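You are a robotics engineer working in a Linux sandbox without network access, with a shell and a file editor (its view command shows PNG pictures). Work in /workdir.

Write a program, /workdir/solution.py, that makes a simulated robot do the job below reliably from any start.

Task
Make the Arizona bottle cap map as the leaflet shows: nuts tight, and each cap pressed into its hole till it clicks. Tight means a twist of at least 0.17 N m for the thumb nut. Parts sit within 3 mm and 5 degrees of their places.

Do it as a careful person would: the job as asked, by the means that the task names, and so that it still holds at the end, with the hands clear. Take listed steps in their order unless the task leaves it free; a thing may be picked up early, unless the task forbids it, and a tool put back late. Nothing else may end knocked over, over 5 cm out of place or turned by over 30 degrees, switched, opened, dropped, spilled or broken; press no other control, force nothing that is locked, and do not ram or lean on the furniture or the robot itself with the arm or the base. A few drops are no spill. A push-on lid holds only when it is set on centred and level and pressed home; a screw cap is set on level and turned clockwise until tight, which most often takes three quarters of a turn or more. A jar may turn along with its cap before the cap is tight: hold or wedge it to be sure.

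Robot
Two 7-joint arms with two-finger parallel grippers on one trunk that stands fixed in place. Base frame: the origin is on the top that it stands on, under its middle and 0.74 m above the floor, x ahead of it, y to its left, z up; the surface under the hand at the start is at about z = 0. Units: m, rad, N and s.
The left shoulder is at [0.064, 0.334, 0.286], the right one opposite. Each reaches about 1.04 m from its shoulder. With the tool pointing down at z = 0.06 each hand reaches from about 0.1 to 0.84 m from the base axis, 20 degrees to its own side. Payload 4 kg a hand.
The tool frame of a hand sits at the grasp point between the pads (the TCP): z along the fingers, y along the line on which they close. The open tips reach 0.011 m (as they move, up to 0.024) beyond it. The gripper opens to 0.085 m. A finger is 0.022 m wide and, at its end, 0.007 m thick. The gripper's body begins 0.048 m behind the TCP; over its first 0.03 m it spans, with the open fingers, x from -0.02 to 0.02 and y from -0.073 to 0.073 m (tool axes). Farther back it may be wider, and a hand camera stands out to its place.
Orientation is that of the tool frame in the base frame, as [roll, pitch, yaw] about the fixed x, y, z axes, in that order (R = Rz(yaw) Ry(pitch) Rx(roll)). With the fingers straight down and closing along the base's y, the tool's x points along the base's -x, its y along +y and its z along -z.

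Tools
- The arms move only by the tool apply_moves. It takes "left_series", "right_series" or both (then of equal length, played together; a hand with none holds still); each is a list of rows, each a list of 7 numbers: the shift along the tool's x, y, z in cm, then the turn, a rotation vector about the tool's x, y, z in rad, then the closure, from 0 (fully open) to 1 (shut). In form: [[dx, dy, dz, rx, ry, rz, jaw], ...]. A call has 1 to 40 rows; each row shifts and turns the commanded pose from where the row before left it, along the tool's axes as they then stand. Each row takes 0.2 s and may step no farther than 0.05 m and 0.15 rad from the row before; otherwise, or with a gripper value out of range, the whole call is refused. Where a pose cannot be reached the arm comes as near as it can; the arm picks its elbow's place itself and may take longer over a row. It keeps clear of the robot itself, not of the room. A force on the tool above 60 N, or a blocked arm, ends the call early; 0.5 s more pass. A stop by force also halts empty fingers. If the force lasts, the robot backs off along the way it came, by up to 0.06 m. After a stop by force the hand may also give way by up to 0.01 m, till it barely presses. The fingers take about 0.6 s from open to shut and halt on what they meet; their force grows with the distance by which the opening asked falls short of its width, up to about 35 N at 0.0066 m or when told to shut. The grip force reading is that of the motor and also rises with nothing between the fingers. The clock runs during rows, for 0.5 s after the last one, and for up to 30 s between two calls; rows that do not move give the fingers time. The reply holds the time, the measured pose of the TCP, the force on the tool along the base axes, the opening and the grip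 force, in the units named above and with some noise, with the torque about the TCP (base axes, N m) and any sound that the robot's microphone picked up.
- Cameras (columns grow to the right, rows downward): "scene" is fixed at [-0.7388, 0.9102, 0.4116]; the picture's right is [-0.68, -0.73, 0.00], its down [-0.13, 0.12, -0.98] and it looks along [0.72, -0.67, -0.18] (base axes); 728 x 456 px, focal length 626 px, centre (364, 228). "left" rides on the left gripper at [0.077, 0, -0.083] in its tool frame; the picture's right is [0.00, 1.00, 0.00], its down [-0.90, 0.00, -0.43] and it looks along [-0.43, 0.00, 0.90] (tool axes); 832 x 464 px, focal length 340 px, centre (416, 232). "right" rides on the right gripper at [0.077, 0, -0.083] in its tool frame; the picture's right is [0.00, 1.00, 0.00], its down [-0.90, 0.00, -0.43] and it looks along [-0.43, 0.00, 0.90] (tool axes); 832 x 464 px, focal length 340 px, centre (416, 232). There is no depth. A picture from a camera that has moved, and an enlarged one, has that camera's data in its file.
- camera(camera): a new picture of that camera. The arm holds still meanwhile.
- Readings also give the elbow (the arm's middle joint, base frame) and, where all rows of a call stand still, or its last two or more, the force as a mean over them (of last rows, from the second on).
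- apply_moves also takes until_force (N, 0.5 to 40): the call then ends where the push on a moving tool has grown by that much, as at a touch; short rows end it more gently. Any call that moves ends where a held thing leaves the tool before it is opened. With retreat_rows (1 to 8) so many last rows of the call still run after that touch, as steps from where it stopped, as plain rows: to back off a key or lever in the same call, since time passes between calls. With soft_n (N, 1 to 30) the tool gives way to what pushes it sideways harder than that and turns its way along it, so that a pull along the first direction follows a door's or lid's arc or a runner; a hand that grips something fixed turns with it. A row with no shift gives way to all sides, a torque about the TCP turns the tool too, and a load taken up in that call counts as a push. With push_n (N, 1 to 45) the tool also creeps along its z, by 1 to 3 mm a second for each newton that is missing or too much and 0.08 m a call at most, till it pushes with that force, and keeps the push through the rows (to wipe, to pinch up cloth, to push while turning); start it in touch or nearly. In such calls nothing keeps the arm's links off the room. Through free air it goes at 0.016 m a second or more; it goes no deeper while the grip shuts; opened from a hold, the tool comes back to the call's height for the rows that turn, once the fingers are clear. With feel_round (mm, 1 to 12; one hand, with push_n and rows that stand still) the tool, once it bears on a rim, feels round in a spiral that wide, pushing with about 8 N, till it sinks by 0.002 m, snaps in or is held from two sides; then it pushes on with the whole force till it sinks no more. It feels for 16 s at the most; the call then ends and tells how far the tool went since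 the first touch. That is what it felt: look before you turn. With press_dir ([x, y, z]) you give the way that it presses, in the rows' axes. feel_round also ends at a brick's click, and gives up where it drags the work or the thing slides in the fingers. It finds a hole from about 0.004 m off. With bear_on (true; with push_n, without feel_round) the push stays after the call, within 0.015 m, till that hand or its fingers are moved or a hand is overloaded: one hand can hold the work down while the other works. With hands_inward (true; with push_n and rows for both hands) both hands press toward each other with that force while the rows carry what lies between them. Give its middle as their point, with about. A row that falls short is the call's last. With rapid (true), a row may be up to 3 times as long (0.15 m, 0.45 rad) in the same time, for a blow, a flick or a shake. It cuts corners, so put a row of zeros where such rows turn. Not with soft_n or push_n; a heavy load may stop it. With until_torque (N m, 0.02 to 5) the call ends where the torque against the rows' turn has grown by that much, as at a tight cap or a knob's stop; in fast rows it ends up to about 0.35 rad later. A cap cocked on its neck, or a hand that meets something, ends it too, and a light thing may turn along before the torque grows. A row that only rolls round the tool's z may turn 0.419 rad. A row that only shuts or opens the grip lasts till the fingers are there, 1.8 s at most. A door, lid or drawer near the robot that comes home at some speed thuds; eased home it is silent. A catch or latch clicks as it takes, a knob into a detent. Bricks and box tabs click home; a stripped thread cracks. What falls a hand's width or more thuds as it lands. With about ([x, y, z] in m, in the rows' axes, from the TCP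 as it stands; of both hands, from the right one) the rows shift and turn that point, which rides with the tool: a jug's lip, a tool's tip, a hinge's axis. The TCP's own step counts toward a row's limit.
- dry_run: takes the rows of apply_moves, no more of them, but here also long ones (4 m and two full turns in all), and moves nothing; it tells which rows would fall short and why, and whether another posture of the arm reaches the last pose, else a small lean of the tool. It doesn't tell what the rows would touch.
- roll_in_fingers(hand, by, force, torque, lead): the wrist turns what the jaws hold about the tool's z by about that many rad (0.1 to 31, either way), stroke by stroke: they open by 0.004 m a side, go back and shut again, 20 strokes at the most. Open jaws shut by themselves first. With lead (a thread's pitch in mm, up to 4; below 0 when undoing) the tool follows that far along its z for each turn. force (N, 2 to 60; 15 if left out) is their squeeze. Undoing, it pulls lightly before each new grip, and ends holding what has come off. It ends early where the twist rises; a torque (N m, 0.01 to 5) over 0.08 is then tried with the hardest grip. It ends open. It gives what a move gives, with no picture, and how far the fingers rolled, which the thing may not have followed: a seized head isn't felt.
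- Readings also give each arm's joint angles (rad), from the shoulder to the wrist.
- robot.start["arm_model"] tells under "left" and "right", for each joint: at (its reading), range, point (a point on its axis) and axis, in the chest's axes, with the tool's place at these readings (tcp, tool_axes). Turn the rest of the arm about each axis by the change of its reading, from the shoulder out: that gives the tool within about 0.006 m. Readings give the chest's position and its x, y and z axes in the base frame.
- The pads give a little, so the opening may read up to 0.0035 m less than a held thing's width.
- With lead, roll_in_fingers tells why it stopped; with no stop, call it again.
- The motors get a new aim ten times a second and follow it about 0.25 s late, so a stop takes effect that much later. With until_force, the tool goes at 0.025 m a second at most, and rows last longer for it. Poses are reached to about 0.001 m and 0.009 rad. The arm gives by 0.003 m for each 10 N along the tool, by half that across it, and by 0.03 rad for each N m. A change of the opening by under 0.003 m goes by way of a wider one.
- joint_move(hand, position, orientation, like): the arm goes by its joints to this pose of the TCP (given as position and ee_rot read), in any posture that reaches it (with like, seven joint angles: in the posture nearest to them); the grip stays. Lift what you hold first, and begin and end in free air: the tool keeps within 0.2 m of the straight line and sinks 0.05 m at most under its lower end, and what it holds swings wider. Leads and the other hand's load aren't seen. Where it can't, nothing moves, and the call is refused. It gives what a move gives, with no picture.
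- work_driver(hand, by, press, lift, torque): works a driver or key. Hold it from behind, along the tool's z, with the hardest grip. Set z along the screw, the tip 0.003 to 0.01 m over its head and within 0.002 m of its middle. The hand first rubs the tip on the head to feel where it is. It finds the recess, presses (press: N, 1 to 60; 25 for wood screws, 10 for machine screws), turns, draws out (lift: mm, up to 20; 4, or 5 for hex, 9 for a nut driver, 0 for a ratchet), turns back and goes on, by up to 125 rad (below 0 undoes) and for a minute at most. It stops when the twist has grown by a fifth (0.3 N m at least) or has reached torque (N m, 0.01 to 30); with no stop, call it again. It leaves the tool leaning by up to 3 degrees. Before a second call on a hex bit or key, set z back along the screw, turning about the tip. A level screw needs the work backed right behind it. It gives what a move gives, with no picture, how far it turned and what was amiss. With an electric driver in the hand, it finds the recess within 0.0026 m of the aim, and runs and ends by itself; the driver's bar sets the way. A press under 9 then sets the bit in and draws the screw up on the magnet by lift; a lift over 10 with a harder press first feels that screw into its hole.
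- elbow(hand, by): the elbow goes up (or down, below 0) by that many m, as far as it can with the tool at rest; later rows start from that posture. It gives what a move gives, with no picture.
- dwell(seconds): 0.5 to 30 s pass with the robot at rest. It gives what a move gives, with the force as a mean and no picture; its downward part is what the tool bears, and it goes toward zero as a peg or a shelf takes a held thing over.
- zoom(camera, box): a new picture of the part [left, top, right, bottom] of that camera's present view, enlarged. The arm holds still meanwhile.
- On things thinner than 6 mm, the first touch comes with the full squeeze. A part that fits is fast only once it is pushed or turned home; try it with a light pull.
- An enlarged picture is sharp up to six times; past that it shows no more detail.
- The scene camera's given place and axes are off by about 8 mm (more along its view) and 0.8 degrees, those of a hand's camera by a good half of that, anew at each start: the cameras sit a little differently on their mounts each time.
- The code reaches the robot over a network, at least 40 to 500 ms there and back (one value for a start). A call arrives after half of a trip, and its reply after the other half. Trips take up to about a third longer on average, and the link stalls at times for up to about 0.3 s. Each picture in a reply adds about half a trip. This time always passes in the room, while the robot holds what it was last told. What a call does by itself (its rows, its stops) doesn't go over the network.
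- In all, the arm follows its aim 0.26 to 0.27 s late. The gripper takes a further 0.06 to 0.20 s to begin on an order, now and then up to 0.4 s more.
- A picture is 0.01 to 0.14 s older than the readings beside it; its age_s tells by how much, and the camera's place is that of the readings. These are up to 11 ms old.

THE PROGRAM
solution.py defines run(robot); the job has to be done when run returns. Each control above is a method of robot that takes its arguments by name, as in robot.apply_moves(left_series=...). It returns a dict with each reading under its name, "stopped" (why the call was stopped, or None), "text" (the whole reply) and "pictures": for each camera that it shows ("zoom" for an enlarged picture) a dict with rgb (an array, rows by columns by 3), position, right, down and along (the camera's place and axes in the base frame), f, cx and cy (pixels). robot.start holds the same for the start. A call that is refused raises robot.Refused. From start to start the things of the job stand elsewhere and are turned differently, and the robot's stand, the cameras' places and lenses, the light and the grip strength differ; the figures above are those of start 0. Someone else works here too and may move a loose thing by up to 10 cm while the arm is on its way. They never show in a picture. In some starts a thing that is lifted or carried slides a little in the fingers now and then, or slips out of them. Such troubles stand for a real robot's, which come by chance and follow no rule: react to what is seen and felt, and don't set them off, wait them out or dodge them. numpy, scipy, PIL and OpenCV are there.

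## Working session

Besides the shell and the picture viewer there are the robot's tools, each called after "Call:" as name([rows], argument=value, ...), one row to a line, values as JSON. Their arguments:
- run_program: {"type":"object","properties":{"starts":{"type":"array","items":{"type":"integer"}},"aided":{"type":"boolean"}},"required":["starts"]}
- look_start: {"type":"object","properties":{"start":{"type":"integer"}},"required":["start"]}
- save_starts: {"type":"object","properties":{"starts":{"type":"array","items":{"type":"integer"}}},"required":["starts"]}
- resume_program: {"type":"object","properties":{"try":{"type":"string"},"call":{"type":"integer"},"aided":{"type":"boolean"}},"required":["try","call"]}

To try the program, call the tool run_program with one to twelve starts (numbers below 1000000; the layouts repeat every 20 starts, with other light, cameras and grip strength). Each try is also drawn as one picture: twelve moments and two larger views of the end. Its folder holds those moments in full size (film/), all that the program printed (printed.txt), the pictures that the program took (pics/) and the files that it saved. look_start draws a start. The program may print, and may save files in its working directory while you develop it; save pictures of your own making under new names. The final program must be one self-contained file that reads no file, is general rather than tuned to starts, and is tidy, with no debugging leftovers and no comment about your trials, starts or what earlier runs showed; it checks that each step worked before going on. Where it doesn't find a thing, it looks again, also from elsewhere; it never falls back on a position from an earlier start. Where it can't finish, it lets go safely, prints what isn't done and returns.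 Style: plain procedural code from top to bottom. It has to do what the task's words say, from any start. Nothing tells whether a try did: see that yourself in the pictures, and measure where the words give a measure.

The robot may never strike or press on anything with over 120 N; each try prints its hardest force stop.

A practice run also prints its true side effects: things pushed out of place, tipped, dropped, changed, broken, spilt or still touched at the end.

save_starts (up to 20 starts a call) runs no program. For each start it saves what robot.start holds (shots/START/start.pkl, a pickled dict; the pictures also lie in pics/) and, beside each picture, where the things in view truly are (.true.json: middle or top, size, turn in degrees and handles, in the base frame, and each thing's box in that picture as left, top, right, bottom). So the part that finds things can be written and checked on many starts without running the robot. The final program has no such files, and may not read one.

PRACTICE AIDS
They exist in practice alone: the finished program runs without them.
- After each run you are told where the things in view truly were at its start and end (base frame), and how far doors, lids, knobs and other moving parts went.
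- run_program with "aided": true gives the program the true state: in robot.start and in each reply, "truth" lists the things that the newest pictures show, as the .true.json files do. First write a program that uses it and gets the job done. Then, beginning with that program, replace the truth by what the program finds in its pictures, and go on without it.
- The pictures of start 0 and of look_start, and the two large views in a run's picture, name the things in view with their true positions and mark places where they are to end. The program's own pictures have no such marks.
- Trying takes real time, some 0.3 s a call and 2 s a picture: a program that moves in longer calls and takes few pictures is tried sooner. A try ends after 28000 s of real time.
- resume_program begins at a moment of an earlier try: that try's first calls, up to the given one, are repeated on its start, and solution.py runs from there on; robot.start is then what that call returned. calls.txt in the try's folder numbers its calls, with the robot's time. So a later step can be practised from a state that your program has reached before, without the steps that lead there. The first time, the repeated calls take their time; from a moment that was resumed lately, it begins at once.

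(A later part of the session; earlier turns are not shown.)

```bash
cd /workdir; cat src/g_room.py src/h_parts.py src/i_boards.py
```

```text
# ---------------------------------------------------------------- the room

def step_score(views, lines, across, weights):
    """For each line of points, how plainly a weighted sum of the log colours rises across it."""
    total, count = 0, 0
    for view in views:
        near, far = (np.log(sample(view, lines + sign * across) + 15) @ weights for sign in (-1, 1))
        seen = in_sight(view, lines - across) & in_sight(view, lines + across)
        total, count = total + (np.tanh(far - near) * seen).sum(1), count + seen.sum(1)
    return total / (count + 0.3 * lines.shape[1])


def find_leaflet(views):
    """The middle and the turn of the leaflet's foot, where its white paper begins."""
    paper = np.array([0, 0, 2.0])
    feet = level_grid((0.33, -0.2), (0.7, 0.35), (0.003, 0.025), 0).reshape(-1, 1, 3)
    along = np.linspace(-0.17, 0.17, 24)[:, None]
    yaws = np.radians(np.arange(-20, 21))
    score = np.array([step_score(views, feet + along * heading(yaw + np.pi / 2), 0.004 * heading(yaw), paper) for yaw in yaws])
    if score.max() < 0.3:
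        raise Trouble("the leaflet is not in sight")
    turn, place = np.unravel_index(score.argmax(), score.shape)
    ahead, left = heading(yaws[turn]), heading(yaws[turn] + np.pi / 2)
    feet = feet[place] + np.arange(-0.2, 0.2, 0.002)[:, None, None] * left
    slope = np.linspace(0, 0.35, 24)[:, None] * (LEAFLET_LEAN * ahead + LEAFLET_HEIGHT * UP)
    score = sum(step_score(views, feet + sign * LEAFLET_HALF * left + slope, -sign * 0.004 * left, paper) for sign in (-1, 1))
    return np.array([*feet[score.argmax(), 0, :2], yaws[turn]])


def find_wall(views, lines, outward):
    """Of several lines, the one where the red of the table top most plainly ends."""
    score = step_score(views, lines, 0.006 * outward, np.array([-8.0, 8.0, 0]))
    if score.max() < 0.2:
        raise Trouble("the edge of the table is not in sight")
    return lines[score.argmax(), 0] - 0.005 * outward


def find_room(views):
    foot = find_leaflet(views)
    side = find_wall(views, level_grid((0.1, -0.8), (0.6, -0.42), (0.015, 0.003), 0).transpose(1, 0, 2), heading(-np.pi / 2))[1]
    back = find_wall(views, level_grid((0.58, side + 0.03), (0.9, foot[1] - LEAFLET_HALF - 0.1), (0.003, 0.005), 0), heading(0))[0]
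    world.update({"leaflet": (foot, LEAFLET_HALF + 0.002), "side wall": side, "back wall": back, "sill end": back - 0.58})


# ---------------------------------------------------------------- loose parts

def support(points):
    """The height of what lies under points."""
    height = np.zeros(np.shape(points)[:-1])
    for pose, corners, top in world["blocks"].values():
        inside = from_outline(turned(points[..., :2] - pose[:2], -pose[2]), corners) < 0
        height = np.where(inside, np.maximum(height, top), height)
    for at, radius, top in world["posts"]["pegs"]:
        height = np.where(np.linalg.norm(points[..., :2] - at[:2], axis=-1) < radius, top, height)
    return height


def is_taken(points, margin):
    """Whether points lie at a part that is already known."""
    known = [part["centre"] for part in world["loose"]] + [at for at, _, _ in world["posts"]["map"]]
    return np.any([np.linalg.norm(points[..., :2] - at[:2], axis=-1) < margin for at in known], axis=0)


def odd_spots(views, low, high, cell=0.002):
    """A grid over the surfaces, and how much the colour at each point stands out from its surroundings."""
    grid = level_grid(low, high, cell, 0)
    grid[..., 2] = cv2.GaussianBlur(support(grid), (0, 0), 3) + 0.009
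    total, count = 0, 0
    for view in views:
        logs = np.log(sample(view, grid) + 15)
        tones = np.dstack([logs[..., 1] - logs[..., 0], 0.6 * (logs[..., 1] - logs[..., 2]), 0.25 * logs[..., 1] - 1.1])
        usual = cv2.medianBlur(np.clip(128 + 160 * tones, 0, 255).astype(np.uint8), 25)
        odd = np.minimum(np.linalg.norm(tones - (usual - 127.5) / 160, axis=-1), 0.25)
        seen = cv2.resize(np.float32(~hidden(view["at"], grid[::4, ::4])), odd.shape[::-1]) * sample(view, grid, unblocked(view))
        seen = cv2.erode(seen, np.ones((7, 7)))
        total = total + seen * cv2.GaussianBlur(cv2.morphologyEx(cv2.GaussianBlur(odd, (0, 0), 1), cv2.MORPH_OPEN, np.ones((5, 5))), (0, 0), 2)
        count = count + seen
    return grid, total / np.maximum(count, 1)


def half_height(kind, axis):
    """How far a part reaches below its centre."""
    radius, z = np.array(PROFILES[kind]).T / 1000
    return (radius * np.hypot(*axis[:2]) - z * axis[2]).max()


def resting_axes(kind):
    """The level axes of a part, and others all round. Only of a cap does the outline tell which end is which."""
    count = np.arange(240) + 0.5
    z = 1 - count / 120
    axes = np.sqrt(1 - z ** 2)[:, None] * heading(2.4 * count) + np.outer(z, UP)
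    return np.vstack([UP, -UP, axes] if kind == "cap" else [UP, heading(SIDES[:12]), axes[z > 0.2]])


def is_level(part):
    return abs(part["axis"][2]) == 1


def from_holes(point):
    """How far a point is to the side of the nearest of the cutout's holes."""
    return np.linalg.norm(placed(world["blocks"]["cutout"][0], HOLES) - point[..., None, :2], axis=-1).min(-1)


def feet_near(point, kind, axis):
    """The heights at which the foot of a part near a point may be. One that is not level may reach into a hole."""
    feet = list(np.unique(support(point + 0.01 * np.vstack([heading(SIDES), 0 * UP]))))
    if abs(axis[2]) < 1 and from_holes(point) < 0.012:
        top = world["blocks"]["cutout"][2]
        feet.append(top + 0.001 - half_height(kind, axis) if kind == "cap" else top - MAP_TOP + PLAQUE_TOP)
    return feet


def outline_scores(view, field, kind, axis, near):
    """For each pixel of a shrunken picture, how well the outline of a part that is centred there lies on edges."""
    scale = field.shape[1] / view["rgb"].shape[1]
    turn = with_axis(axis)
    points, tangents = part_outline(kind)((view["at"] - near) @ turn)
    points, origin = near + points @ turn.T, project(view, near)
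    along = unit(project(view, points + 0.0005 * unit(tangents) @ turn.T) - project(view, points))
    return match(field, (project(view, points) - origin)[:, ::-1] * scale, along * [1, -1])


def best_guesses(axes, scores, pixels, count):
    """So many unlike axes with the best scores, each with the pixel of that score."""
    guesses = []
    for i in np.argsort(-scores.max(1, initial=-1)):
        if len(pixels) and len(guesses) < count and all(axis @ axes[i] < 0.9 for axis, _ in guesses):
            guesses.append((axes[i], pixels[scores[i].argmax()]))
    return guesses


def fit_part(views, part, give=0.0003, reaches=(0.003, 0.0015, 0.0008)):
    """Fit a part to pictures and rate the fit. A level one stays level and at its height; another may rise or sink by give."""
    slack = np.array([0.01, 0.01, *([1e-5, 1e-4, 1e-4, 1e-4] if is_level(part) else [give, 0.1, 0.1, 0.1])])
    centre, turn, score = fit_outline(views, part_outline(part["kind"]), part["centre"], with_axis(part["axis"]), slack, reaches)
    return dict(part, centre=centre, **({"score": score} if is_level(part) else {"axis": turn[:, 2], "score": score - 0.08}))


def readings_of(view, kind, near, spread):
    """The likeliest ways in which a kind of part lies within spread of a point, going by one picture."""
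    scale = min(1, (near - view["at"]) @ view["axes"][:, 2] / view["f"] / 0.0006)
    image, free = (cv2.resize(v, None, fx=scale, fy=scale, interpolation=cv2.INTER_AREA) for v in (view["rgb"], unblocked(view)))
    field = edge_field(image, 1.0, 0.03) * cv2.erode(free, np.ones((3, 3)))
    pixels = (np.dstack(np.mgrid[:field.shape[0], :field.shape[1]][::-1]) + 0.5) / scale
    places = on_level(view, pixels, near[2])
    allowed = (np.linalg.norm(places - near, axis=-1) < spread) & ~is_taken(places, 0.01)
    axes, pixels = resting_axes(kind), pixels[allowed]
    scores = np.array([outline_scores(view, field, kind, axis, near)[allowed] for axis in axes])
    level = np.abs(axes[:, 2]) == 1
    fits = []
    for axis, pixel in best_guesses(axes[level], scores[level], pixels, 2) + best_guesses(axes[~level], scores[~level], pixels, 8):
        for foot in feet_near(on_level(view, pixel, near[2]), kind, axis):
            fit = {"kind": kind, "centre": on_level(view, pixel, foot + half_height(kind, axis)), "axis": axis}
            fit = fit_part([view], fit, reaches=(0.003, 0.0015))
            foot = min(feet_near(fit["centre"], kind, fit["axis"]), key=lambda height: abs(height - foot))
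            fit["centre"] = on_level(view, project(view, fit["centre"]), foot + half_height(kind, fit["axis"]))
            fits.append(fit_part([view], fit, reaches=(0.0015, 0.0008)))
    return fits


def kind_of(name):
    return name if name in SIZE else "cap"


def tone_of(view, part):
    """How yellow and how red a part looks, going by its more colourful half, since glare washes colours out."""
    radius, height = SIZE[part["kind"]]
    radii = np.sqrt(np.linspace(0.05, 0.85 if part["kind"] == "cap" else 0.65, 10)) * radius
    disc = radii[:, None, None] * (heading(SIDES) @ view["axes"].T)
    disc -= (1 - height / radius / 2) * (disc @ part["axis"])[..., None] * part["axis"]
    colours = sample(view, part["centre"] + disc).reshape(-1, 3)
    dull = colours.min(1) < 200
    logs = np.log((colours[dull] if dull.mean() > 0.12 else colours) + 15)
    tones = np.column_stack([logs[:, 1] - logs[:, 2], logs[:, 0] - logs[:, 1]])
    return np.median(tones[np.argsort(np.linalg.norm(tones, axis=1))[len(tones) // 2:]], axis=0)


def names_by_tone(view, part):
    """The names that suit a part's tone. A spacer, like a cap's inside, mirrors what is around it, and only must not be gaudy."""
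    tone = tone_of(view, part)
    misses = {name: from_segment(tone, 0.35 * np.array(usual), 2 * np.array(usual)) / (1 + np.linalg.norm(usual) / 2)
              for name, usual in TONES.items() if kind_of(name) == part["kind"]}
    inside = part["kind"] == "cap" and unit(view["at"] - part["centre"]) @ part["axis"] < -0.1
    if (inside or not misses) and np.linalg.norm(tone) < 0.62:
        return list(misses) or ["spacer"]
    return [name for name, miss in misses.items() if miss == min(misses.values()) < 0.25]


def is_empty_hole(view, part):
    """Whether what looks like a cap is only a hole of the cutout: it lies about flat at one and lacks the printed ring."""
    height = part["centre"][2] - world["blocks"]["cutout"][2]
    if part["kind"] != "cap" or abs(part["axis"][2]) < 0.75 or from_holes(part["centre"]) > 0.012 or abs(height) > 0.012:
        return False
    ring = joined([raised(circle(0, radius, 32), SIZE["cap"][1] / 2) for radius in RING_EDGES])
    return fit_outline([view], lambda _: ring, part["centre"], with_axis(part["axis"]), np.full(6, 5e-4), (0.001,))[2] < 0.4


def thread_down(views, nut, former):
    """The axis of a nut, pointing away from its threaded end. Where no end shows, as it was thought to be before."""
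    view = max(views, key=lambda view: abs(unit(view["at"] - nut["centre"]) @ nut["axis"]))
    toward = unit(view["at"] - nut["centre"])
    shown = nut["axis"] * np.sign(nut["axis"] @ toward)
    if shown @ toward < 0.3:
        return shown if shown @ former > 0 else -shown
    _, _, score = fit_outline([view], lambda _: raised(circle(0, 0.0032, 32), 0), nut["centre"] + SIZE["nut"][1] / 2 * shown,
                              with_axis(shown), np.array([5e-4, 5e-4, 5e-4, 1e-4, 1e-4, 1e-4]), (0.0012,))
    return -shown if score > 0.35 else shown


def is_same(part, other):
    """Whether two sightings of a part agree on where and how it lies."""
    aligned = part["axis"] @ other["axis"]
    return np.linalg.norm(part["centre"] - other["centre"]) < 0.004 and (abs(aligned) if part["kind"] == "spacer" else aligned) > 0.97


def identify(views, near, spread, names, former=None):
    """The part, of those named, that pictures show within spread of a point, or None. former is its last sighting."""
    kinds = sorted({kind_of(name) for name in names})
    fits = [fit for kind in kinds for view in views for fit in readings_of(view, kind, near, spread)]
    if len(views) > 1:
        fits = [fit_part(views, fit, 0.006, (0.005, 0.003, 0.0015, 0.0008)) for fit in fits if fit["score"] > 0.15]
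    if former:
        fits.append(fit_part(views, former))
        fits[-1]["score"] += 0.04
    for part in sorted(fits, key=lambda fit: SURE_SCORE[fit["kind"]] - fit["score"]):
        if part["score"] < 0.27 or is_taken(part["centre"], 0.008) or is_empty_hole(views[-1], part):
            continue
        if part["kind"] == "nut":
            part["axis"] = thread_down(views, part, former["axis"] if former else UP)
        suited = [name for name in names if former and is_same(part, former) or any(name in names_by_tone(view, part) for view in views)]
        if suited:
            return dict(part, name=suited[0])
    return None


# ---------------------------------------------------------------- the tray, the plaque and the cutout

def joined(outlines):
    return tuple(np.vstack(pieces) for pieces in zip(*outlines))


def raised(outline, z):
    """Points and tangents in space of a flat outline."""
    points, normals = outline
    return np.column_stack([points, np.full(len(points), z)]), np.column_stack([turned(normals, np.pi / 2), np.zeros(len(points))])


def about_z(yaw):
    return Rotation.from_rotvec(yaw * UP).as_matrix()


def flat_pose(centre, turn):
    return np.array([*centre[:2], np.arctan2(turn[1, 0], turn[0, 0])])


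def bare_stud(eye, place):
    """The outline of what shows of a stud, with its top as the origin."""
    covered = MAP_TOP if CUTOUT in world["fitted"] else PLAQUE_TOP + SIZE["spacer"][1] * (("spacer", place) in world["fitted"])
    return round_outline(eye, ((3, 1000 * (covered - STUD_TOP)), (3, -0.9), (2.1, 0)), 32)


def studs_outline(eye):
    tops = np.column_stack([STUDS, np.zeros(3)])
    outlines = [bare_stud(eye - top, place) for place, top in enumerate(tops)]
    return joined([(points + top, tangents) for (points, tangents), top in zip(outlines, tops)])


def plaque_outline(_):
    return raised(polygon(PLAQUE_CORNERS - MAP_ON_PLAQUE, 0.005), 0)


def cutout_outline(_):
    rims = [raised(circle(hole, radius, 24), z) for place, hole in enumerate(HOLES)
            for radius, z in HOLE_RIMS if (HOLE_COLOURS[place], place) not in world["fitted"] or z == 0]
    return joined([raised(polygon(OUTLINE, 0.005), 0), *rims])


def fit_board(views, outline, pose, z, reaches=(0.006, 0.003, 0.0015, 0.0008)):
    """The pose (x, y, yaw) of a level board whose top is at z, and the score of the fit."""
    centre, turn, score = fit_outline(views, outline, np.append(pose[:2], z), about_z(pose[2]),
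                                      np.array([0.01, 0.01, 1e-6, 1e-6, 1e-6, 0.1]), reaches)
    return flat_pose(centre, turn), score


def seat_of(name, place):
    """Where the centre of a fitted part belongs."""
    kind = kind_of(name)
    return placed(world["map"], (HOLES if kind == "cap" else STUDS)[place], SEAT_HEIGHT[kind])


def set_map(pose):
    """Put the plaque, with all that is fitted to it, at a pose."""
    world["map"] = pose
    world["blocks"]["plaque"] = (np.append(placed(pose, -MAP_ON_PLAQUE), pose[2]), PLAQUE_CORNERS, PLAQUE_TOP)
    world["posts"]["map"] = [(stud, 0.003, STUD_TOP) for stud in placed(pose, STUDS)]
    for name, place in world["fitted"]:
        if name == "cutout":
            world["blocks"]["cutout"] = (pose, OUTLINE, MAP_TOP)
        else:
            seat, (radius, height) = seat_of(name, place), SIZE[kind_of(name)]
            world["posts"]["map"].append((seat, radius, seat[2] + height / 2))


def set_cutout(centre, turn):
    """Put the loose cutout, which may lie aslant, at a pose."""
    world["cutout"] = (centre, turn)
    world["blocks"]["cutout"] = (flat_pose(centre, turn), OUTLINE, centre[2] + (OUTLINE @ turn[2, :2]).max())


def search_cutout(views, z):
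    outline = joined([polygon(OUTLINE, 0.003), *(circle(hole, HOLE_RIMS[1][0], 16) for hole in HOLES)])
    return search_outline(views, outline, z - 0.002, *AREA, np.radians(np.arange(-180, 180, 2)))


def search_map(views):
    """The rough pose of the map: by the cutout once that is on, else by the plaque and its lettering."""
    if CUTOUT in world["fitted"]:
        return search_cutout(views, MAP_TOP)[0]
    pose, _ = search_outline(views, polygon(PLAQUE_CORNERS, 0.003), PLAQUE_TOP, *AREA, np.radians(np.arange(-180, 0, 1.5)))
    letters = level_grid(*LETTERING, 0.002, 0)[..., :2]
    contrasts = []
    for sign in (1, -1):
        points = placed(pose, sign * letters, PLAQUE_TOP)
        seen = [np.log(sample(view, points) + 15)[..., 1].std() for view in views if in_sight(view, points).all()]
        contrasts.append(np.median(seen) if seen else 0.15)
    pose[2] += np.pi * np.argmax(contrasts)
    return np.append(placed(pose, MAP_ON_PLAQUE), pose[2])


def measure_map():
    """Fit the map's pose from close by, best by studs that lie bare, and tell whether the fit is sound."""
    pose = world["map"]
    view = snap(look_at(np.append(pose[:2], PLAQUE_TOP), 0.27))
    if CUTOUT in world["fitted"]:
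        pose, score = fit_board([view], cutout_outline, pose, MAP_TOP)
    else:
        pose, score = fit_board([view], plaque_outline, pose, PLAQUE_TOP)
        studs = placed(pose, STUDS, STUD_TOP - 0.01)
        if from_block(studs, *world["blocks"]["cutout"]).min() > 0.02:
            views = [close_up(stud, 0.05) for stud in studs]
            pose, score = fit_board(views, studs_outline, pose, STUD_TOP, (0.003, 0.0015, 0.0008, 0.0005))
    if score > 0.25:
        set_map(pose)
    return score > 0.25


def locate_map():
    if not measure_map():
        set_map(search_map(overview()))
        if not measure_map():
            raise Trouble("the plaque cannot be made out")


def fit_cutout(view, centre, turn, reaches=(0.008, 0.004, 0.002, 0.001)):
    return fit_outline([view], cutout_outline, centre, turn, np.array([0.01, 0.01, 0.01, 0.1, 0.1, 0.1]), reaches)


def locate_cutout():
    """Find the loose cutout where it was last seen, or else anywhere."""
    for _ in range(3):
        centre, turn = world["cutout"]
        view = snap(look_at(centre, 0.3))
        fits = [fit_cutout(view, centre, turn)]
        if fits[0][2] < 0.35:
            for z in (0.008, 0.025, 0.04, 0.055):
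                pose, _ = search_cutout([view], z)
                fits.append(fit_cutout(view, np.append(pose[:2], z), about_z(pose[2]), (0.012, 0.008, 0.004, 0.002, 0.001)))
        centre, turn, score = max(fits, key=lambda fit: fit[2])
        if score > 0.35:
            return set_cutout(centre, turn)
        views = overview()
        pose, _, z = max(((*search_cutout(views, z), z) for z in (0.008, 0.025, 0.044)), key=lambda found: found[1])
        set_cutout(np.append(pose[:2], z), about_z(pose[2]))
    raise Missing("the cutout is nowhere to be seen")
```

```bash
cd /workdir; cat src/j_stock.py src/k_plan.py
```

```text
# ---------------------------------------------------------------- taking stock

def missing():
    """The names of the parts that are neither fitted nor known to lie somewhere."""
    wanted = Counter(name for name, place in STEPS if (name, place) not in world["fitted"] and name != "cutout")
    return list(wanted - Counter(part["name"] for part in world["loose"]))


def calibrate(hand, views):
    """Add close views of the caps from four sides to those of a hand, and fit its camera's mount to them."""
    pose, _, _ = world["blocks"]["tray"]
    target = np.array([pose[0] + 0.03, pose[1] + 0.04 * (hand == "left"), CAP_TOP_ON_PEG])
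    for side, lean in ((0, 0), (90, LENS_TILT), (180, 0), (-90, 0)):
        sides = np.radians(side + np.arange(-30, 31, 15))
        if np.isfinite(plan_look(hand, target, 0.2, sides, [lean])[1]):
            views.append(snap(look_at(target, 0.2, [hand], sides=sides, leans=[lean])))
    if not fit_mount(hand, [view for view in views if view["hand"] == hand]):
        raise Trouble(f"the {hand} camera could not be calibrated")


def list_caps(views):
    """Note the caps that stand on the tray's pegs, with the pegs and pins."""
    rings = np.vstack([rings_in(view) for view in views])
    pose, _, _ = world["blocks"]["tray"]
    world["loose"], world["posts"]["pegs"], world["posts"]["pins"] = [], [], []
    for at in placed(pose, level_grid((-0.096, -0.124), (0.1, 0.13), (0.064, 0.062), 0)[..., :2].reshape(-1, 2), CAP_TOP_ON_PEG):
        near = rings[np.linalg.norm(rings - at, axis=1) < 0.012]
        if len(near) < 2:
            world["posts"]["pins"].append((at, 0.003, PEG_TOP))
            continue
        cap = {"kind": "cap", "centre": np.median(near, axis=0) - SIZE["cap"][1] / 2 * UP, "axis": UP}
        seeing = [view for view in views if in_sight(view, cap["centre"] + 0.016 * heading(SIDES)).all()]
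        seeing.sort(key=lambda view: np.linalg.norm(tone_of(view, cap)))
        names = Counter(name for view in seeing[len(seeing) // 2:] for name in names_by_tone(view, cap))
        world["posts"]["pegs"].append((cap["centre"], PEG_RADIUS, PEG_TOP))
        world["loose"] += [dict(cap, name=name) for name, _ in names.most_common(1)]


def is_open(points):
    """Whether a part could lie at points and be seen there."""
    gaps = [from_room(points)] + [from_post(points, base, 0.045, 0.3) for base in world["bases"].values()]
    return np.minimum.reduce(gaps) > 0


def standing_out(views, count):
    """Places that stand out from their surroundings and that nothing known explains, the plainest first."""
    grid, odd = odd_spots(views, *AREA)
    spots = grid[tuple(peaks(odd, 6, 0.06).T)]
    pose, _, _ = world["blocks"]["cutout"]
    clutter = spots[:, 1] > max(pose[1], world["map"][1]) + 0.18
    return spots[is_open(spots) & ~is_taken(spots, 0.018) & (from_holes(spots) > 0.018) & ~clutter][:count]


def make_out(view, near, spread, names, former=None):
    """The part that a picture shows near a point, or None. Where it is doubtful or not level, a picture from another side decides."""
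    part = identify([view], near, spread, names, former)
    if not part or former and is_same(part, former):
        return part
    sure, way = part["score"] > SURE_SCORE[part["kind"]], view["at"] - part["centre"]
    choices = {"sides": np.arctan2(way[1], way[0]) + SIDES[4:-3], "leans": (0.0, 0.22)}
    if sure and is_level(part) or not can_look(part["centre"], 0.2, **choices):
        return part if sure else None
    other = snap(look_at(part["centre"], 0.2, **choices), part["centre"], 0.08)
    part = identify([view, other], part["centre"], 0.018, names)
    return part if part and part["score"] > SURE_SCORE[part["kind"]] - 0.04 else None


def inspect(spots, spread):
    """Look closely at places for the missing parts, taking first those that are in sight."""
    spots = list(spots)
    while spots and missing():
        spot = spots.pop(next((i for i, spot in enumerate(spots[:10]) if watcher(spot)), 0))
        if spread < 0.02 and is_taken(spot, 0.014) or not (watcher(spot) or can_look(spot, 0.26)):
            continue
        part = make_out(close_up(spot, 2 * spread + 0.045), spot, spread, missing())
        world["loose"] += [part] if part else []


def sweep(middle, reach):
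    """Places that cover the surfaces within reach of a point, the nearest first."""
    spots = level_grid(middle[:2] - 0.72, middle[:2] + 0.72, 0.06, 0).reshape(-1, 3)
    spots[:, 2] = support(spots) + 0.006
    away = np.linalg.norm(spots[:, :2] - middle[:2], axis=1)
    inside = (spots[:, :2] > AREA[0]).all(1) & (spots[:, :2] < AREA[1]).all(1) & is_open(spots) & (away < reach)
    return spots[inside][np.argsort(away[inside])]


def find_missing(name):
    """Look for parts that have gone astray: close to where they went, then all over."""
    while world["lost at"]:
        spots = sweep(world["lost at"].pop(), 0.125)
        if missing() and len(spots):
            inspect(spots[:1], 0.045)
        if missing() and len(spots):
            inspect(standing_out([snap(look_at(spots[0], 0.3))], 8), 0.015)
            inspect(spots[1:], 0.045)
        if missing():
            inspect(standing_out(overview(), 25), 0.015)
    if not any(part["name"] == name for part in world["loose"]):
        inspect(standing_out(overview(), 25), 0.015)
        inspect(sweep(world["blocks"]["tray"][0], 0.65), 0.045)
    if not any(part["name"] == name for part in world["loose"]):
        raise Missing(f"no {name} part is to be seen")


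def survey():
    """Find the room, the boards and the parts, and calibrate both cameras."""
    rise()
    views = overview()
    for hand in HANDS:
        fit_mount(hand, [view for view in views if view["hand"] == hand])
    find_room(views)
    tray, _ = search_outline(views, polygon(TRAY_CORNERS, 0.003), TRAY_TOP, *AREA, np.radians(np.arange(-45, 45, 1.5)))
    cutout, _ = search_cutout(views, CUTOUT_TOP_ON_REST)
    world["blocks"].update(tray=(tray, TRAY_CORNERS, TRAY_TOP), rest=(cutout, CUTOUT_BOUNDS, CUTOUT_TOP_ON_REST - CUTOUT_THICKNESS))
    set_cutout(np.append(cutout[:2], CUTOUT_TOP_ON_REST), about_z(cutout[2]))
    set_map(search_map(views))
    for hand in HANDS:
        calibrate(hand, views)
    list_caps(views)
    inspect(standing_out(views[:len(OVERVIEW)], 25), 0.015)
    locate_map()


# ---------------------------------------------------------------- planning grips

def rate(hand, tcp, tool, opening, closed, but=None, hover=HOVER):
    """The cost of working at each tool pose, coming down from above, and the posture to come from."""
    cost = np.full(len(tcp), np.inf)
    above = np.zeros((len(tcp), 7))
    balls = np.vstack([finger_balls(width) for width in (opening, (opening + closed) / 2, closed)])
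    fingers = np.minimum(finger_clearance(tcp, tool, balls, but), finger_clearance(tcp + hover * UP, tool, balls, but))
    for swing in (0.0, 0.5, -0.5):
        tried = np.flatnonzero((fingers > 0.0005) & (cost > 0.8))
        if not len(tried):
            break
        total, gaps = 0, np.inf
        for height in (0, hover):
            joints, awkward = postures(hand, tcp[tried] + height * UP, tool[tried], swing)
            gaps = np.minimum(gaps, clearance(hand, joints, opening, REST[other_hand(hand)]))
            total = total + awkward / 2
        total = np.where(gaps > 0.004, total + 50 * np.maximum(0, 0.025 - gaps), np.inf)
        better = total < cost[tried]
        cost[tried[better]], above[tried[better]] = total[better], joints[better]
    return cost + 400 * np.maximum(0, 0.002 - fingers), above


def cheapest(hand, tcp, tool, opening, closed, extra=0.0, but=None, hover=HOVER):
    """The best of several tool poses for one hand."""
    cost, above = rate(hand, tcp, tool, opening, closed, but, hover)
    cost = cost + extra + 0.06 * np.abs(above - joints_of(hand)).max(1)
    i = cost.argmin()
    return {"cost": cost[i], "hand": hand, "tcp": tcp[i], "tool": tool[i], "above": above[i],
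            "opening": opening, "index": i}


def corner_poses(kind, corner, side, lean, sign):
    """Tool poses that bring a lower corner of the pads, the back one for a positive sign, to a point."""
    tool = tool_axes(side, lean)
    return corner + 0.011 * sign[:, None] * tool[:, :, 0] - tip_reach(2 * SIZE[kind][0]) * tool[:, :, 2], tool


def sides_of(part):
    axis = part["axis"]
    return SIDES if abs(axis[2]) > 0.97 else np.arctan2(axis[1], axis[0]) + np.array([0, np.pi])


def side_grips(part, leans):
    """Tool poses that take a part across its round side, and a cap across its rim."""
    kind, middle = part["kind"], part["centre"]
    side, lean = (v.ravel() for v in np.meshgrid(sides_of(part), leans))
    inset = np.sign(lean) * np.interp(np.abs(lean), [0.17, 0.45, 0.8, 1.05], [0.010, 0.005, 0, -0.003])
    if kind == "cap":
        middle, depth = middle - SIZE[kind][1] / 2 * part["axis"], np.interp(np.abs(lean), [0, 0.26], [0.0031, 0.0053])
    else:
        depth = min(half_height(kind, part["axis"]) - TIPS_ABOVE_FOOT[kind], 0.007)
    return corner_poses(kind, middle - np.outer(depth, UP) - inset[:, None] * heading(side), side, lean, np.sign(lean))


def skirt_grips(cap):
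    """Tool poses that take a cap whose rim lies on something: only the corners of the pads hold on its sloping skirt."""
    side, sign = (v.ravel() for v in np.meshgrid(sides_of(cap), (1, -1)))
    corner = cap["centre"] - 0.002 * cap["axis"] - 0.001 * sign[:, None] * heading(side)
    return corner_poses("cap", corner, side, sign * SKIRT_LEAN - np.arcsin(heading(side) @ cap["axis"]), sign)


def face_grips(part):
    """Tool poses that pinch the upper half of a part that stands on its edge by its two faces."""
    radius, height = SIZE[part["kind"]]
    side, lean = (v.ravel() for v in np.meshgrid(sides_of(part) + np.pi / 2, LEANS[:5]))
    tool, middle = tool_axes(side, lean), part["centre"] - 0.4 * radius * part["axis"][2] * part["axis"] * [1, 1, 0]
    return middle - tip_reach(height) * tool[:, :, 2], tool


def grips(part, leans):
    """The kinds of grip that suit a part, each with its tool poses, its cost, the opening asked for, and the widths that it may hold."""
    kind, (radius, height) = part["kind"], SIZE[part["kind"]]
    squeeze, give = (RIM_SQUEEZE, 0.0016) if kind == "cap" else (0.0, 0.003)
    found = [("side", side_grips(part, leans), 0.0, squeeze, (2 * radius - give, 2 * radius + 0.0032))]
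    if len(leans) > 1 and kind == "cap" and part["axis"][2] > 0.8:
        found.append(("skirt", skirt_grips(part), 1.5, SKIRT_SQUEEZE, (2 * radius - 0.0062, 2 * radius - 0.003)))
    if len(leans) > 1 and abs(part["axis"][2]) < 0.55:
        found.append(("face", face_grips(part), 2.0, 0.0, (height - 0.0045, height + 0.0025)))
    return [dict(zip(("way", "poses", "cost", "squeeze", "widths"), grip)) for grip in found]


def upright_lean(kind, axis):
    """The lean of the tool at which a part stands upright, for its axis in the tool frame. A spacer has no wrong end."""
    ends = 2 if kind == "spacer" else 1
    return wrap(ends * (np.arctan2(axis[..., 0], -axis[..., 2]) - LEAN_RANGE.mean())) / ends + LEAN_RANGE.mean()


def tilt_cost(tilt):
    """The cost of letting go of a part at a tilt; from beyond the last bound it would not fall upright."""
    return 2 * np.maximum(0, np.abs(tilt) - 0.2) + 5 * (np.abs(tilt) > 1.17)


def plan_grip(hand, part, grip, leans, onward, relay, whim=0.0):
    """The best pose for a grip. onward is the cost of putting the part on its seat at each lean, relay that of setting it down first."""
    kind, (tcp, tool) = part["kind"], grip["poses"]
    nudges = NUDGES if len(leans) > 1 else NUDGES[:1]
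    extra = np.repeat(300 * np.abs(nudges).sum(1), len(tcp)) + grip["cost"]
    tcp = np.vstack([tcp + along * np.cross(UP, tool[:, :, 1]) + up * UP for along, up in nudges])
    tool = np.tile(tool, (len(nudges), 1, 1))
    if grip["way"] == "face":
        width, direct, indirect = SIZE[kind][1] + 0.004, np.full(len(tcp), np.inf), relay
    else:
        width, needed = 2 * SIZE[kind][0], upright_lean(kind, part["axis"] @ tool)
        off = np.abs(needed[:, None] - leans)
        direct = np.where(off.min(1) < 0.1, onward[off.argmin(1)], np.inf)
        indirect = relay + tilt_cost(needed - np.clip(needed, *LEAN_RANGE))
    extra += np.minimum(direct, indirect) + 0.8 * np.abs(lean_of(tool)) + world["random"].uniform(0, whim, len(tcp))
    plan = cheapest(hand, tcp, tool, width + 0.012, width, extra, part)
    return dict(plan, part=part, grip=grip, direct=(direct < indirect)[plan["index"]])


def put_costs(hand, kind, seat, leans):
    """The cost of putting a part on its seat, for each lean of the tool. A nut is turned from straight above."""
    width = 2 * SIZE[kind][0]
    tcp, tool = side_grips({"kind": kind, "centre": seat + 0.01 * (kind == "cap") * UP, "axis": UP}, leans)
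    costs = rate(hand, tcp, tool, width + 0.008, width)[0].reshape(len(leans), -1).min(1)
    return np.where((leans == 0) | (kind != "nut"), costs + 0.15 * (not at_rest(other_hand(hand))), np.inf)


def held_lean():
    """The lean of the tool at which the held part stands upright."""
    lean = upright_lean(kind_of(world["held"]["name"]), world["held"]["turn"][:, 2])
    return lean if abs(lean) > 0.07 else 0.0


def lowest_of_hand(tool):
    """How far the hand reaches below the centre of the held part, for each of some tool axes."""
    held = world["held"]
    opening = reading(held["hand"], "gripper_width") + 0.008
    balls = np.vstack([finger_balls(opening), finger_balls(opening - 0.008), hand_balls(opening)])
    return -(carried(balls, -tool @ held["centre"], tool)[..., 2] - balls[:, 3]).min(1)


def plan_put(seat):
    """How to put the held part upright on its seat, or as near above it as the fingers allow."""
    held = world["held"]
    kind = kind_of(held["name"])
    width, tool = 2 * SIZE[kind][0], tool_axes(SIDES, held_lean())
    short = np.maximum(0, support(seat) + 0.002 + lowest_of_hand(tool) - seat[2])
    tcp = seat + np.outer(short, UP) - tool @ held["centre"]
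    plan = cheapest(held["hand"], tcp, tool, width + 0.008, width, hover=SEAT_HOVER[kind])
    if np.isinf(plan["cost"]):
        raise Trouble(f"the {held['name']} part cannot be put in its place with this grip")
    return plan


def plan_above(tips, width, hover, hands=HANDS, but=None):
    """How to bring the finger tips, so far apart, straight down to a point."""
    tcp = np.tile(tips + tip_reach(width) * UP, (len(SIDES), 1))
    plans = [cheapest(hand, tcp, tool_axes(SIDES), width + 0.008, width, 0.15 * (not at_rest(other_hand(hand))), but, hover)
             for hand in hands]
    plan = min(plans, key=lambda plan: plan["cost"])
    if np.isinf(plan["cost"]):
        raise Trouble(f"no hand can get above {np.round(tips, 2)}")
    return plan


def best_grip(name, seat, whim):
    """The plan for taking the next part: straight from above where that goes well, else with any lean.

    A part that has strayed onto the plaque comes first, since it is in the way there."""
    parts = [part for part in world["loose"] if part["name"] == name]
    parts = [part for part in parts if from_block(part["centre"] * [1, 1, 0], *world["blocks"]["plaque"]) < 0] or parts
    for leans in (LEANS[:1], LEANS):
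        onward = {hand: put_costs(hand, kind_of(name), seat, leans) for hand in HANDS}
        relay = RELAY_COST + min(costs[0] for costs in onward.values())
        plans = [plan_grip(hand, part, grip, leans, onward[hand], relay, whim)
                 for part in parts for grip in grips(part, leans) for hand in HANDS]
        best = min(plans, key=lambda plan: plan["cost"])
        if best["cost"] < RELAY_COST - 0.5:
            break
    return best


def free_spots(on_pegs):
    """Clear and level places at the height of their floor, or the empty pegs."""
    if on_pegs:
        return [np.append(at[:2], top) for at, _, top in world["posts"]["pegs"] if not is_taken(at, 0.025)]
    spots = level_grid((0.14, -0.46), (0.52, world["map"][1] + 0.1), 0.015, 0).reshape(-1, 3)
    spots[:, 2] = support(spots)
    around = spots[:, None] + np.vstack([radius * heading(SIDES) for radius in (0.008, 0.016, 0.024, 0.032)]) + 0.005 * UP
    level = (support(around) == spots[:, 2:]).all(1) & (spots[:, 2] <= PLAQUE_TOP)
    return list(spots[level & (from_kit(around).min(1) > 0.004) & (from_room(spots) > 0.04)])


def set_down_tools(kind, axis):
    """Tool axes in which to set down a part that has an axis in the tool frame, and the tilt that it then has."""
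    if abs(axis[1]) > 0.7:
        roll = Rotation.from_rotvec([-np.sign(axis[1]) * FACE_ROLL, 0, 0]).as_matrix()
        return tool_axes(SIDES) @ roll, np.full(len(SIDES), np.pi / 2 - FACE_ROLL)
    needed = upright_lean(kind, axis)
    leans = np.clip(needed, *LEAN_RANGE) * (np.array([1, 0.9, 0.75, 0.55]) if abs(needed) > 0.4 else np.ones(1))
    side, lean = (v.ravel() for v in np.meshgrid(SIDES, leans))
    return tool_axes(side, lean), np.abs(needed - lean)


def plan_set_down(seat):
    """How to set the held part down as upright as may be, where it can be taken again for its seat."""
    held = world["held"]
    hand, kind, axis = held["hand"], kind_of(held["name"]), held["turn"][:, 2]
    (tool, tilt), width = set_down_tools(kind, axis), reading(hand, "gripper_width")
    feet = np.array([half_height(kind, turn @ axis) for turn in tool])
    clear = np.maximum(feet, 0.002 + lowest_of_hand(tool))
    onward = {name: put_costs(name, kind, seat, LEANS[:1]) for name in HANDS}
    plans = []
    for on_pegs in (True, False) if kind == "cap" else (False,):
        heights = feet if on_pegs else clear
        extra = np.where(tilt < 0.1, 0, np.inf) if on_pegs else 2 + tilt_cost(tilt) + 60 * (clear - feet)
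        spots = sorted(free_spots(on_pegs), key=lambda spot: np.linalg.norm(spot[:2] - [0.33, seat[1] - 0.15]))
        for spot in spots[::max(1, len(spots) // 20)]:
            plan = cheapest(hand, spot + np.outer(heights, UP) - tool @ held["centre"], tool, width + 0.01, width, extra)
            if np.isfinite(plan["cost"]):
                part = {"name": held["name"], "kind": kind, "centre": spot + half_height(kind, UP) * UP, "axis": UP}
                clear_of_floor = dict(part, centre=spot + 0.01 * UP)
                again = min(plan_grip(name, clear_of_floor, grips(clear_of_floor, LEANS[:1])[0], LEANS[:1], onward[name], 6)["cost"]
                            for name in HANDS)
                away = np.linalg.norm(plan["tcp"] - pose_of(hand)[0])
                plans.append(dict(plan, part=part, tilt=tilt[plan["index"]], cost=plan["cost"] + min(again, 6) + 2 * away))
    if not plans:
        raise Trouble(f"there is no room to set the {held['name']} part down")
    return min(plans, key=lambda plan: plan["cost"])


def plan_roll(plan):
    """The posture above a nut from which the hand can roll clockwise the farthest, and that angle."""
    hand = plan["hand"]
    joints = np.tile(postures(hand, plan["tcp"][None], plan["tool"][None], plan["above"][2])[0], (55, 1))
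    _, axes, _, tool = forward(hand, joints[0])
    joints[:, 6] = np.linspace(-2.7, 2.7, 55) * np.sign(axes[0, 6] @ tool[0, :, 2])
    gaps = clearance(hand, joints, plan["opening"], REST[other_hand(hand)])
    _, first, last = max((min(gaps[first:last + 1].min(), 0.018) * 250 + 0.1 * (last - first) - 0.02 * abs(first + last - 54), first, last)
                         for first in range(55) for last in range(first + 8, min(first + 37, 55)))
    return np.append(plan["above"][:6], joints[first, 6]), 0.1 * (last - first)
```

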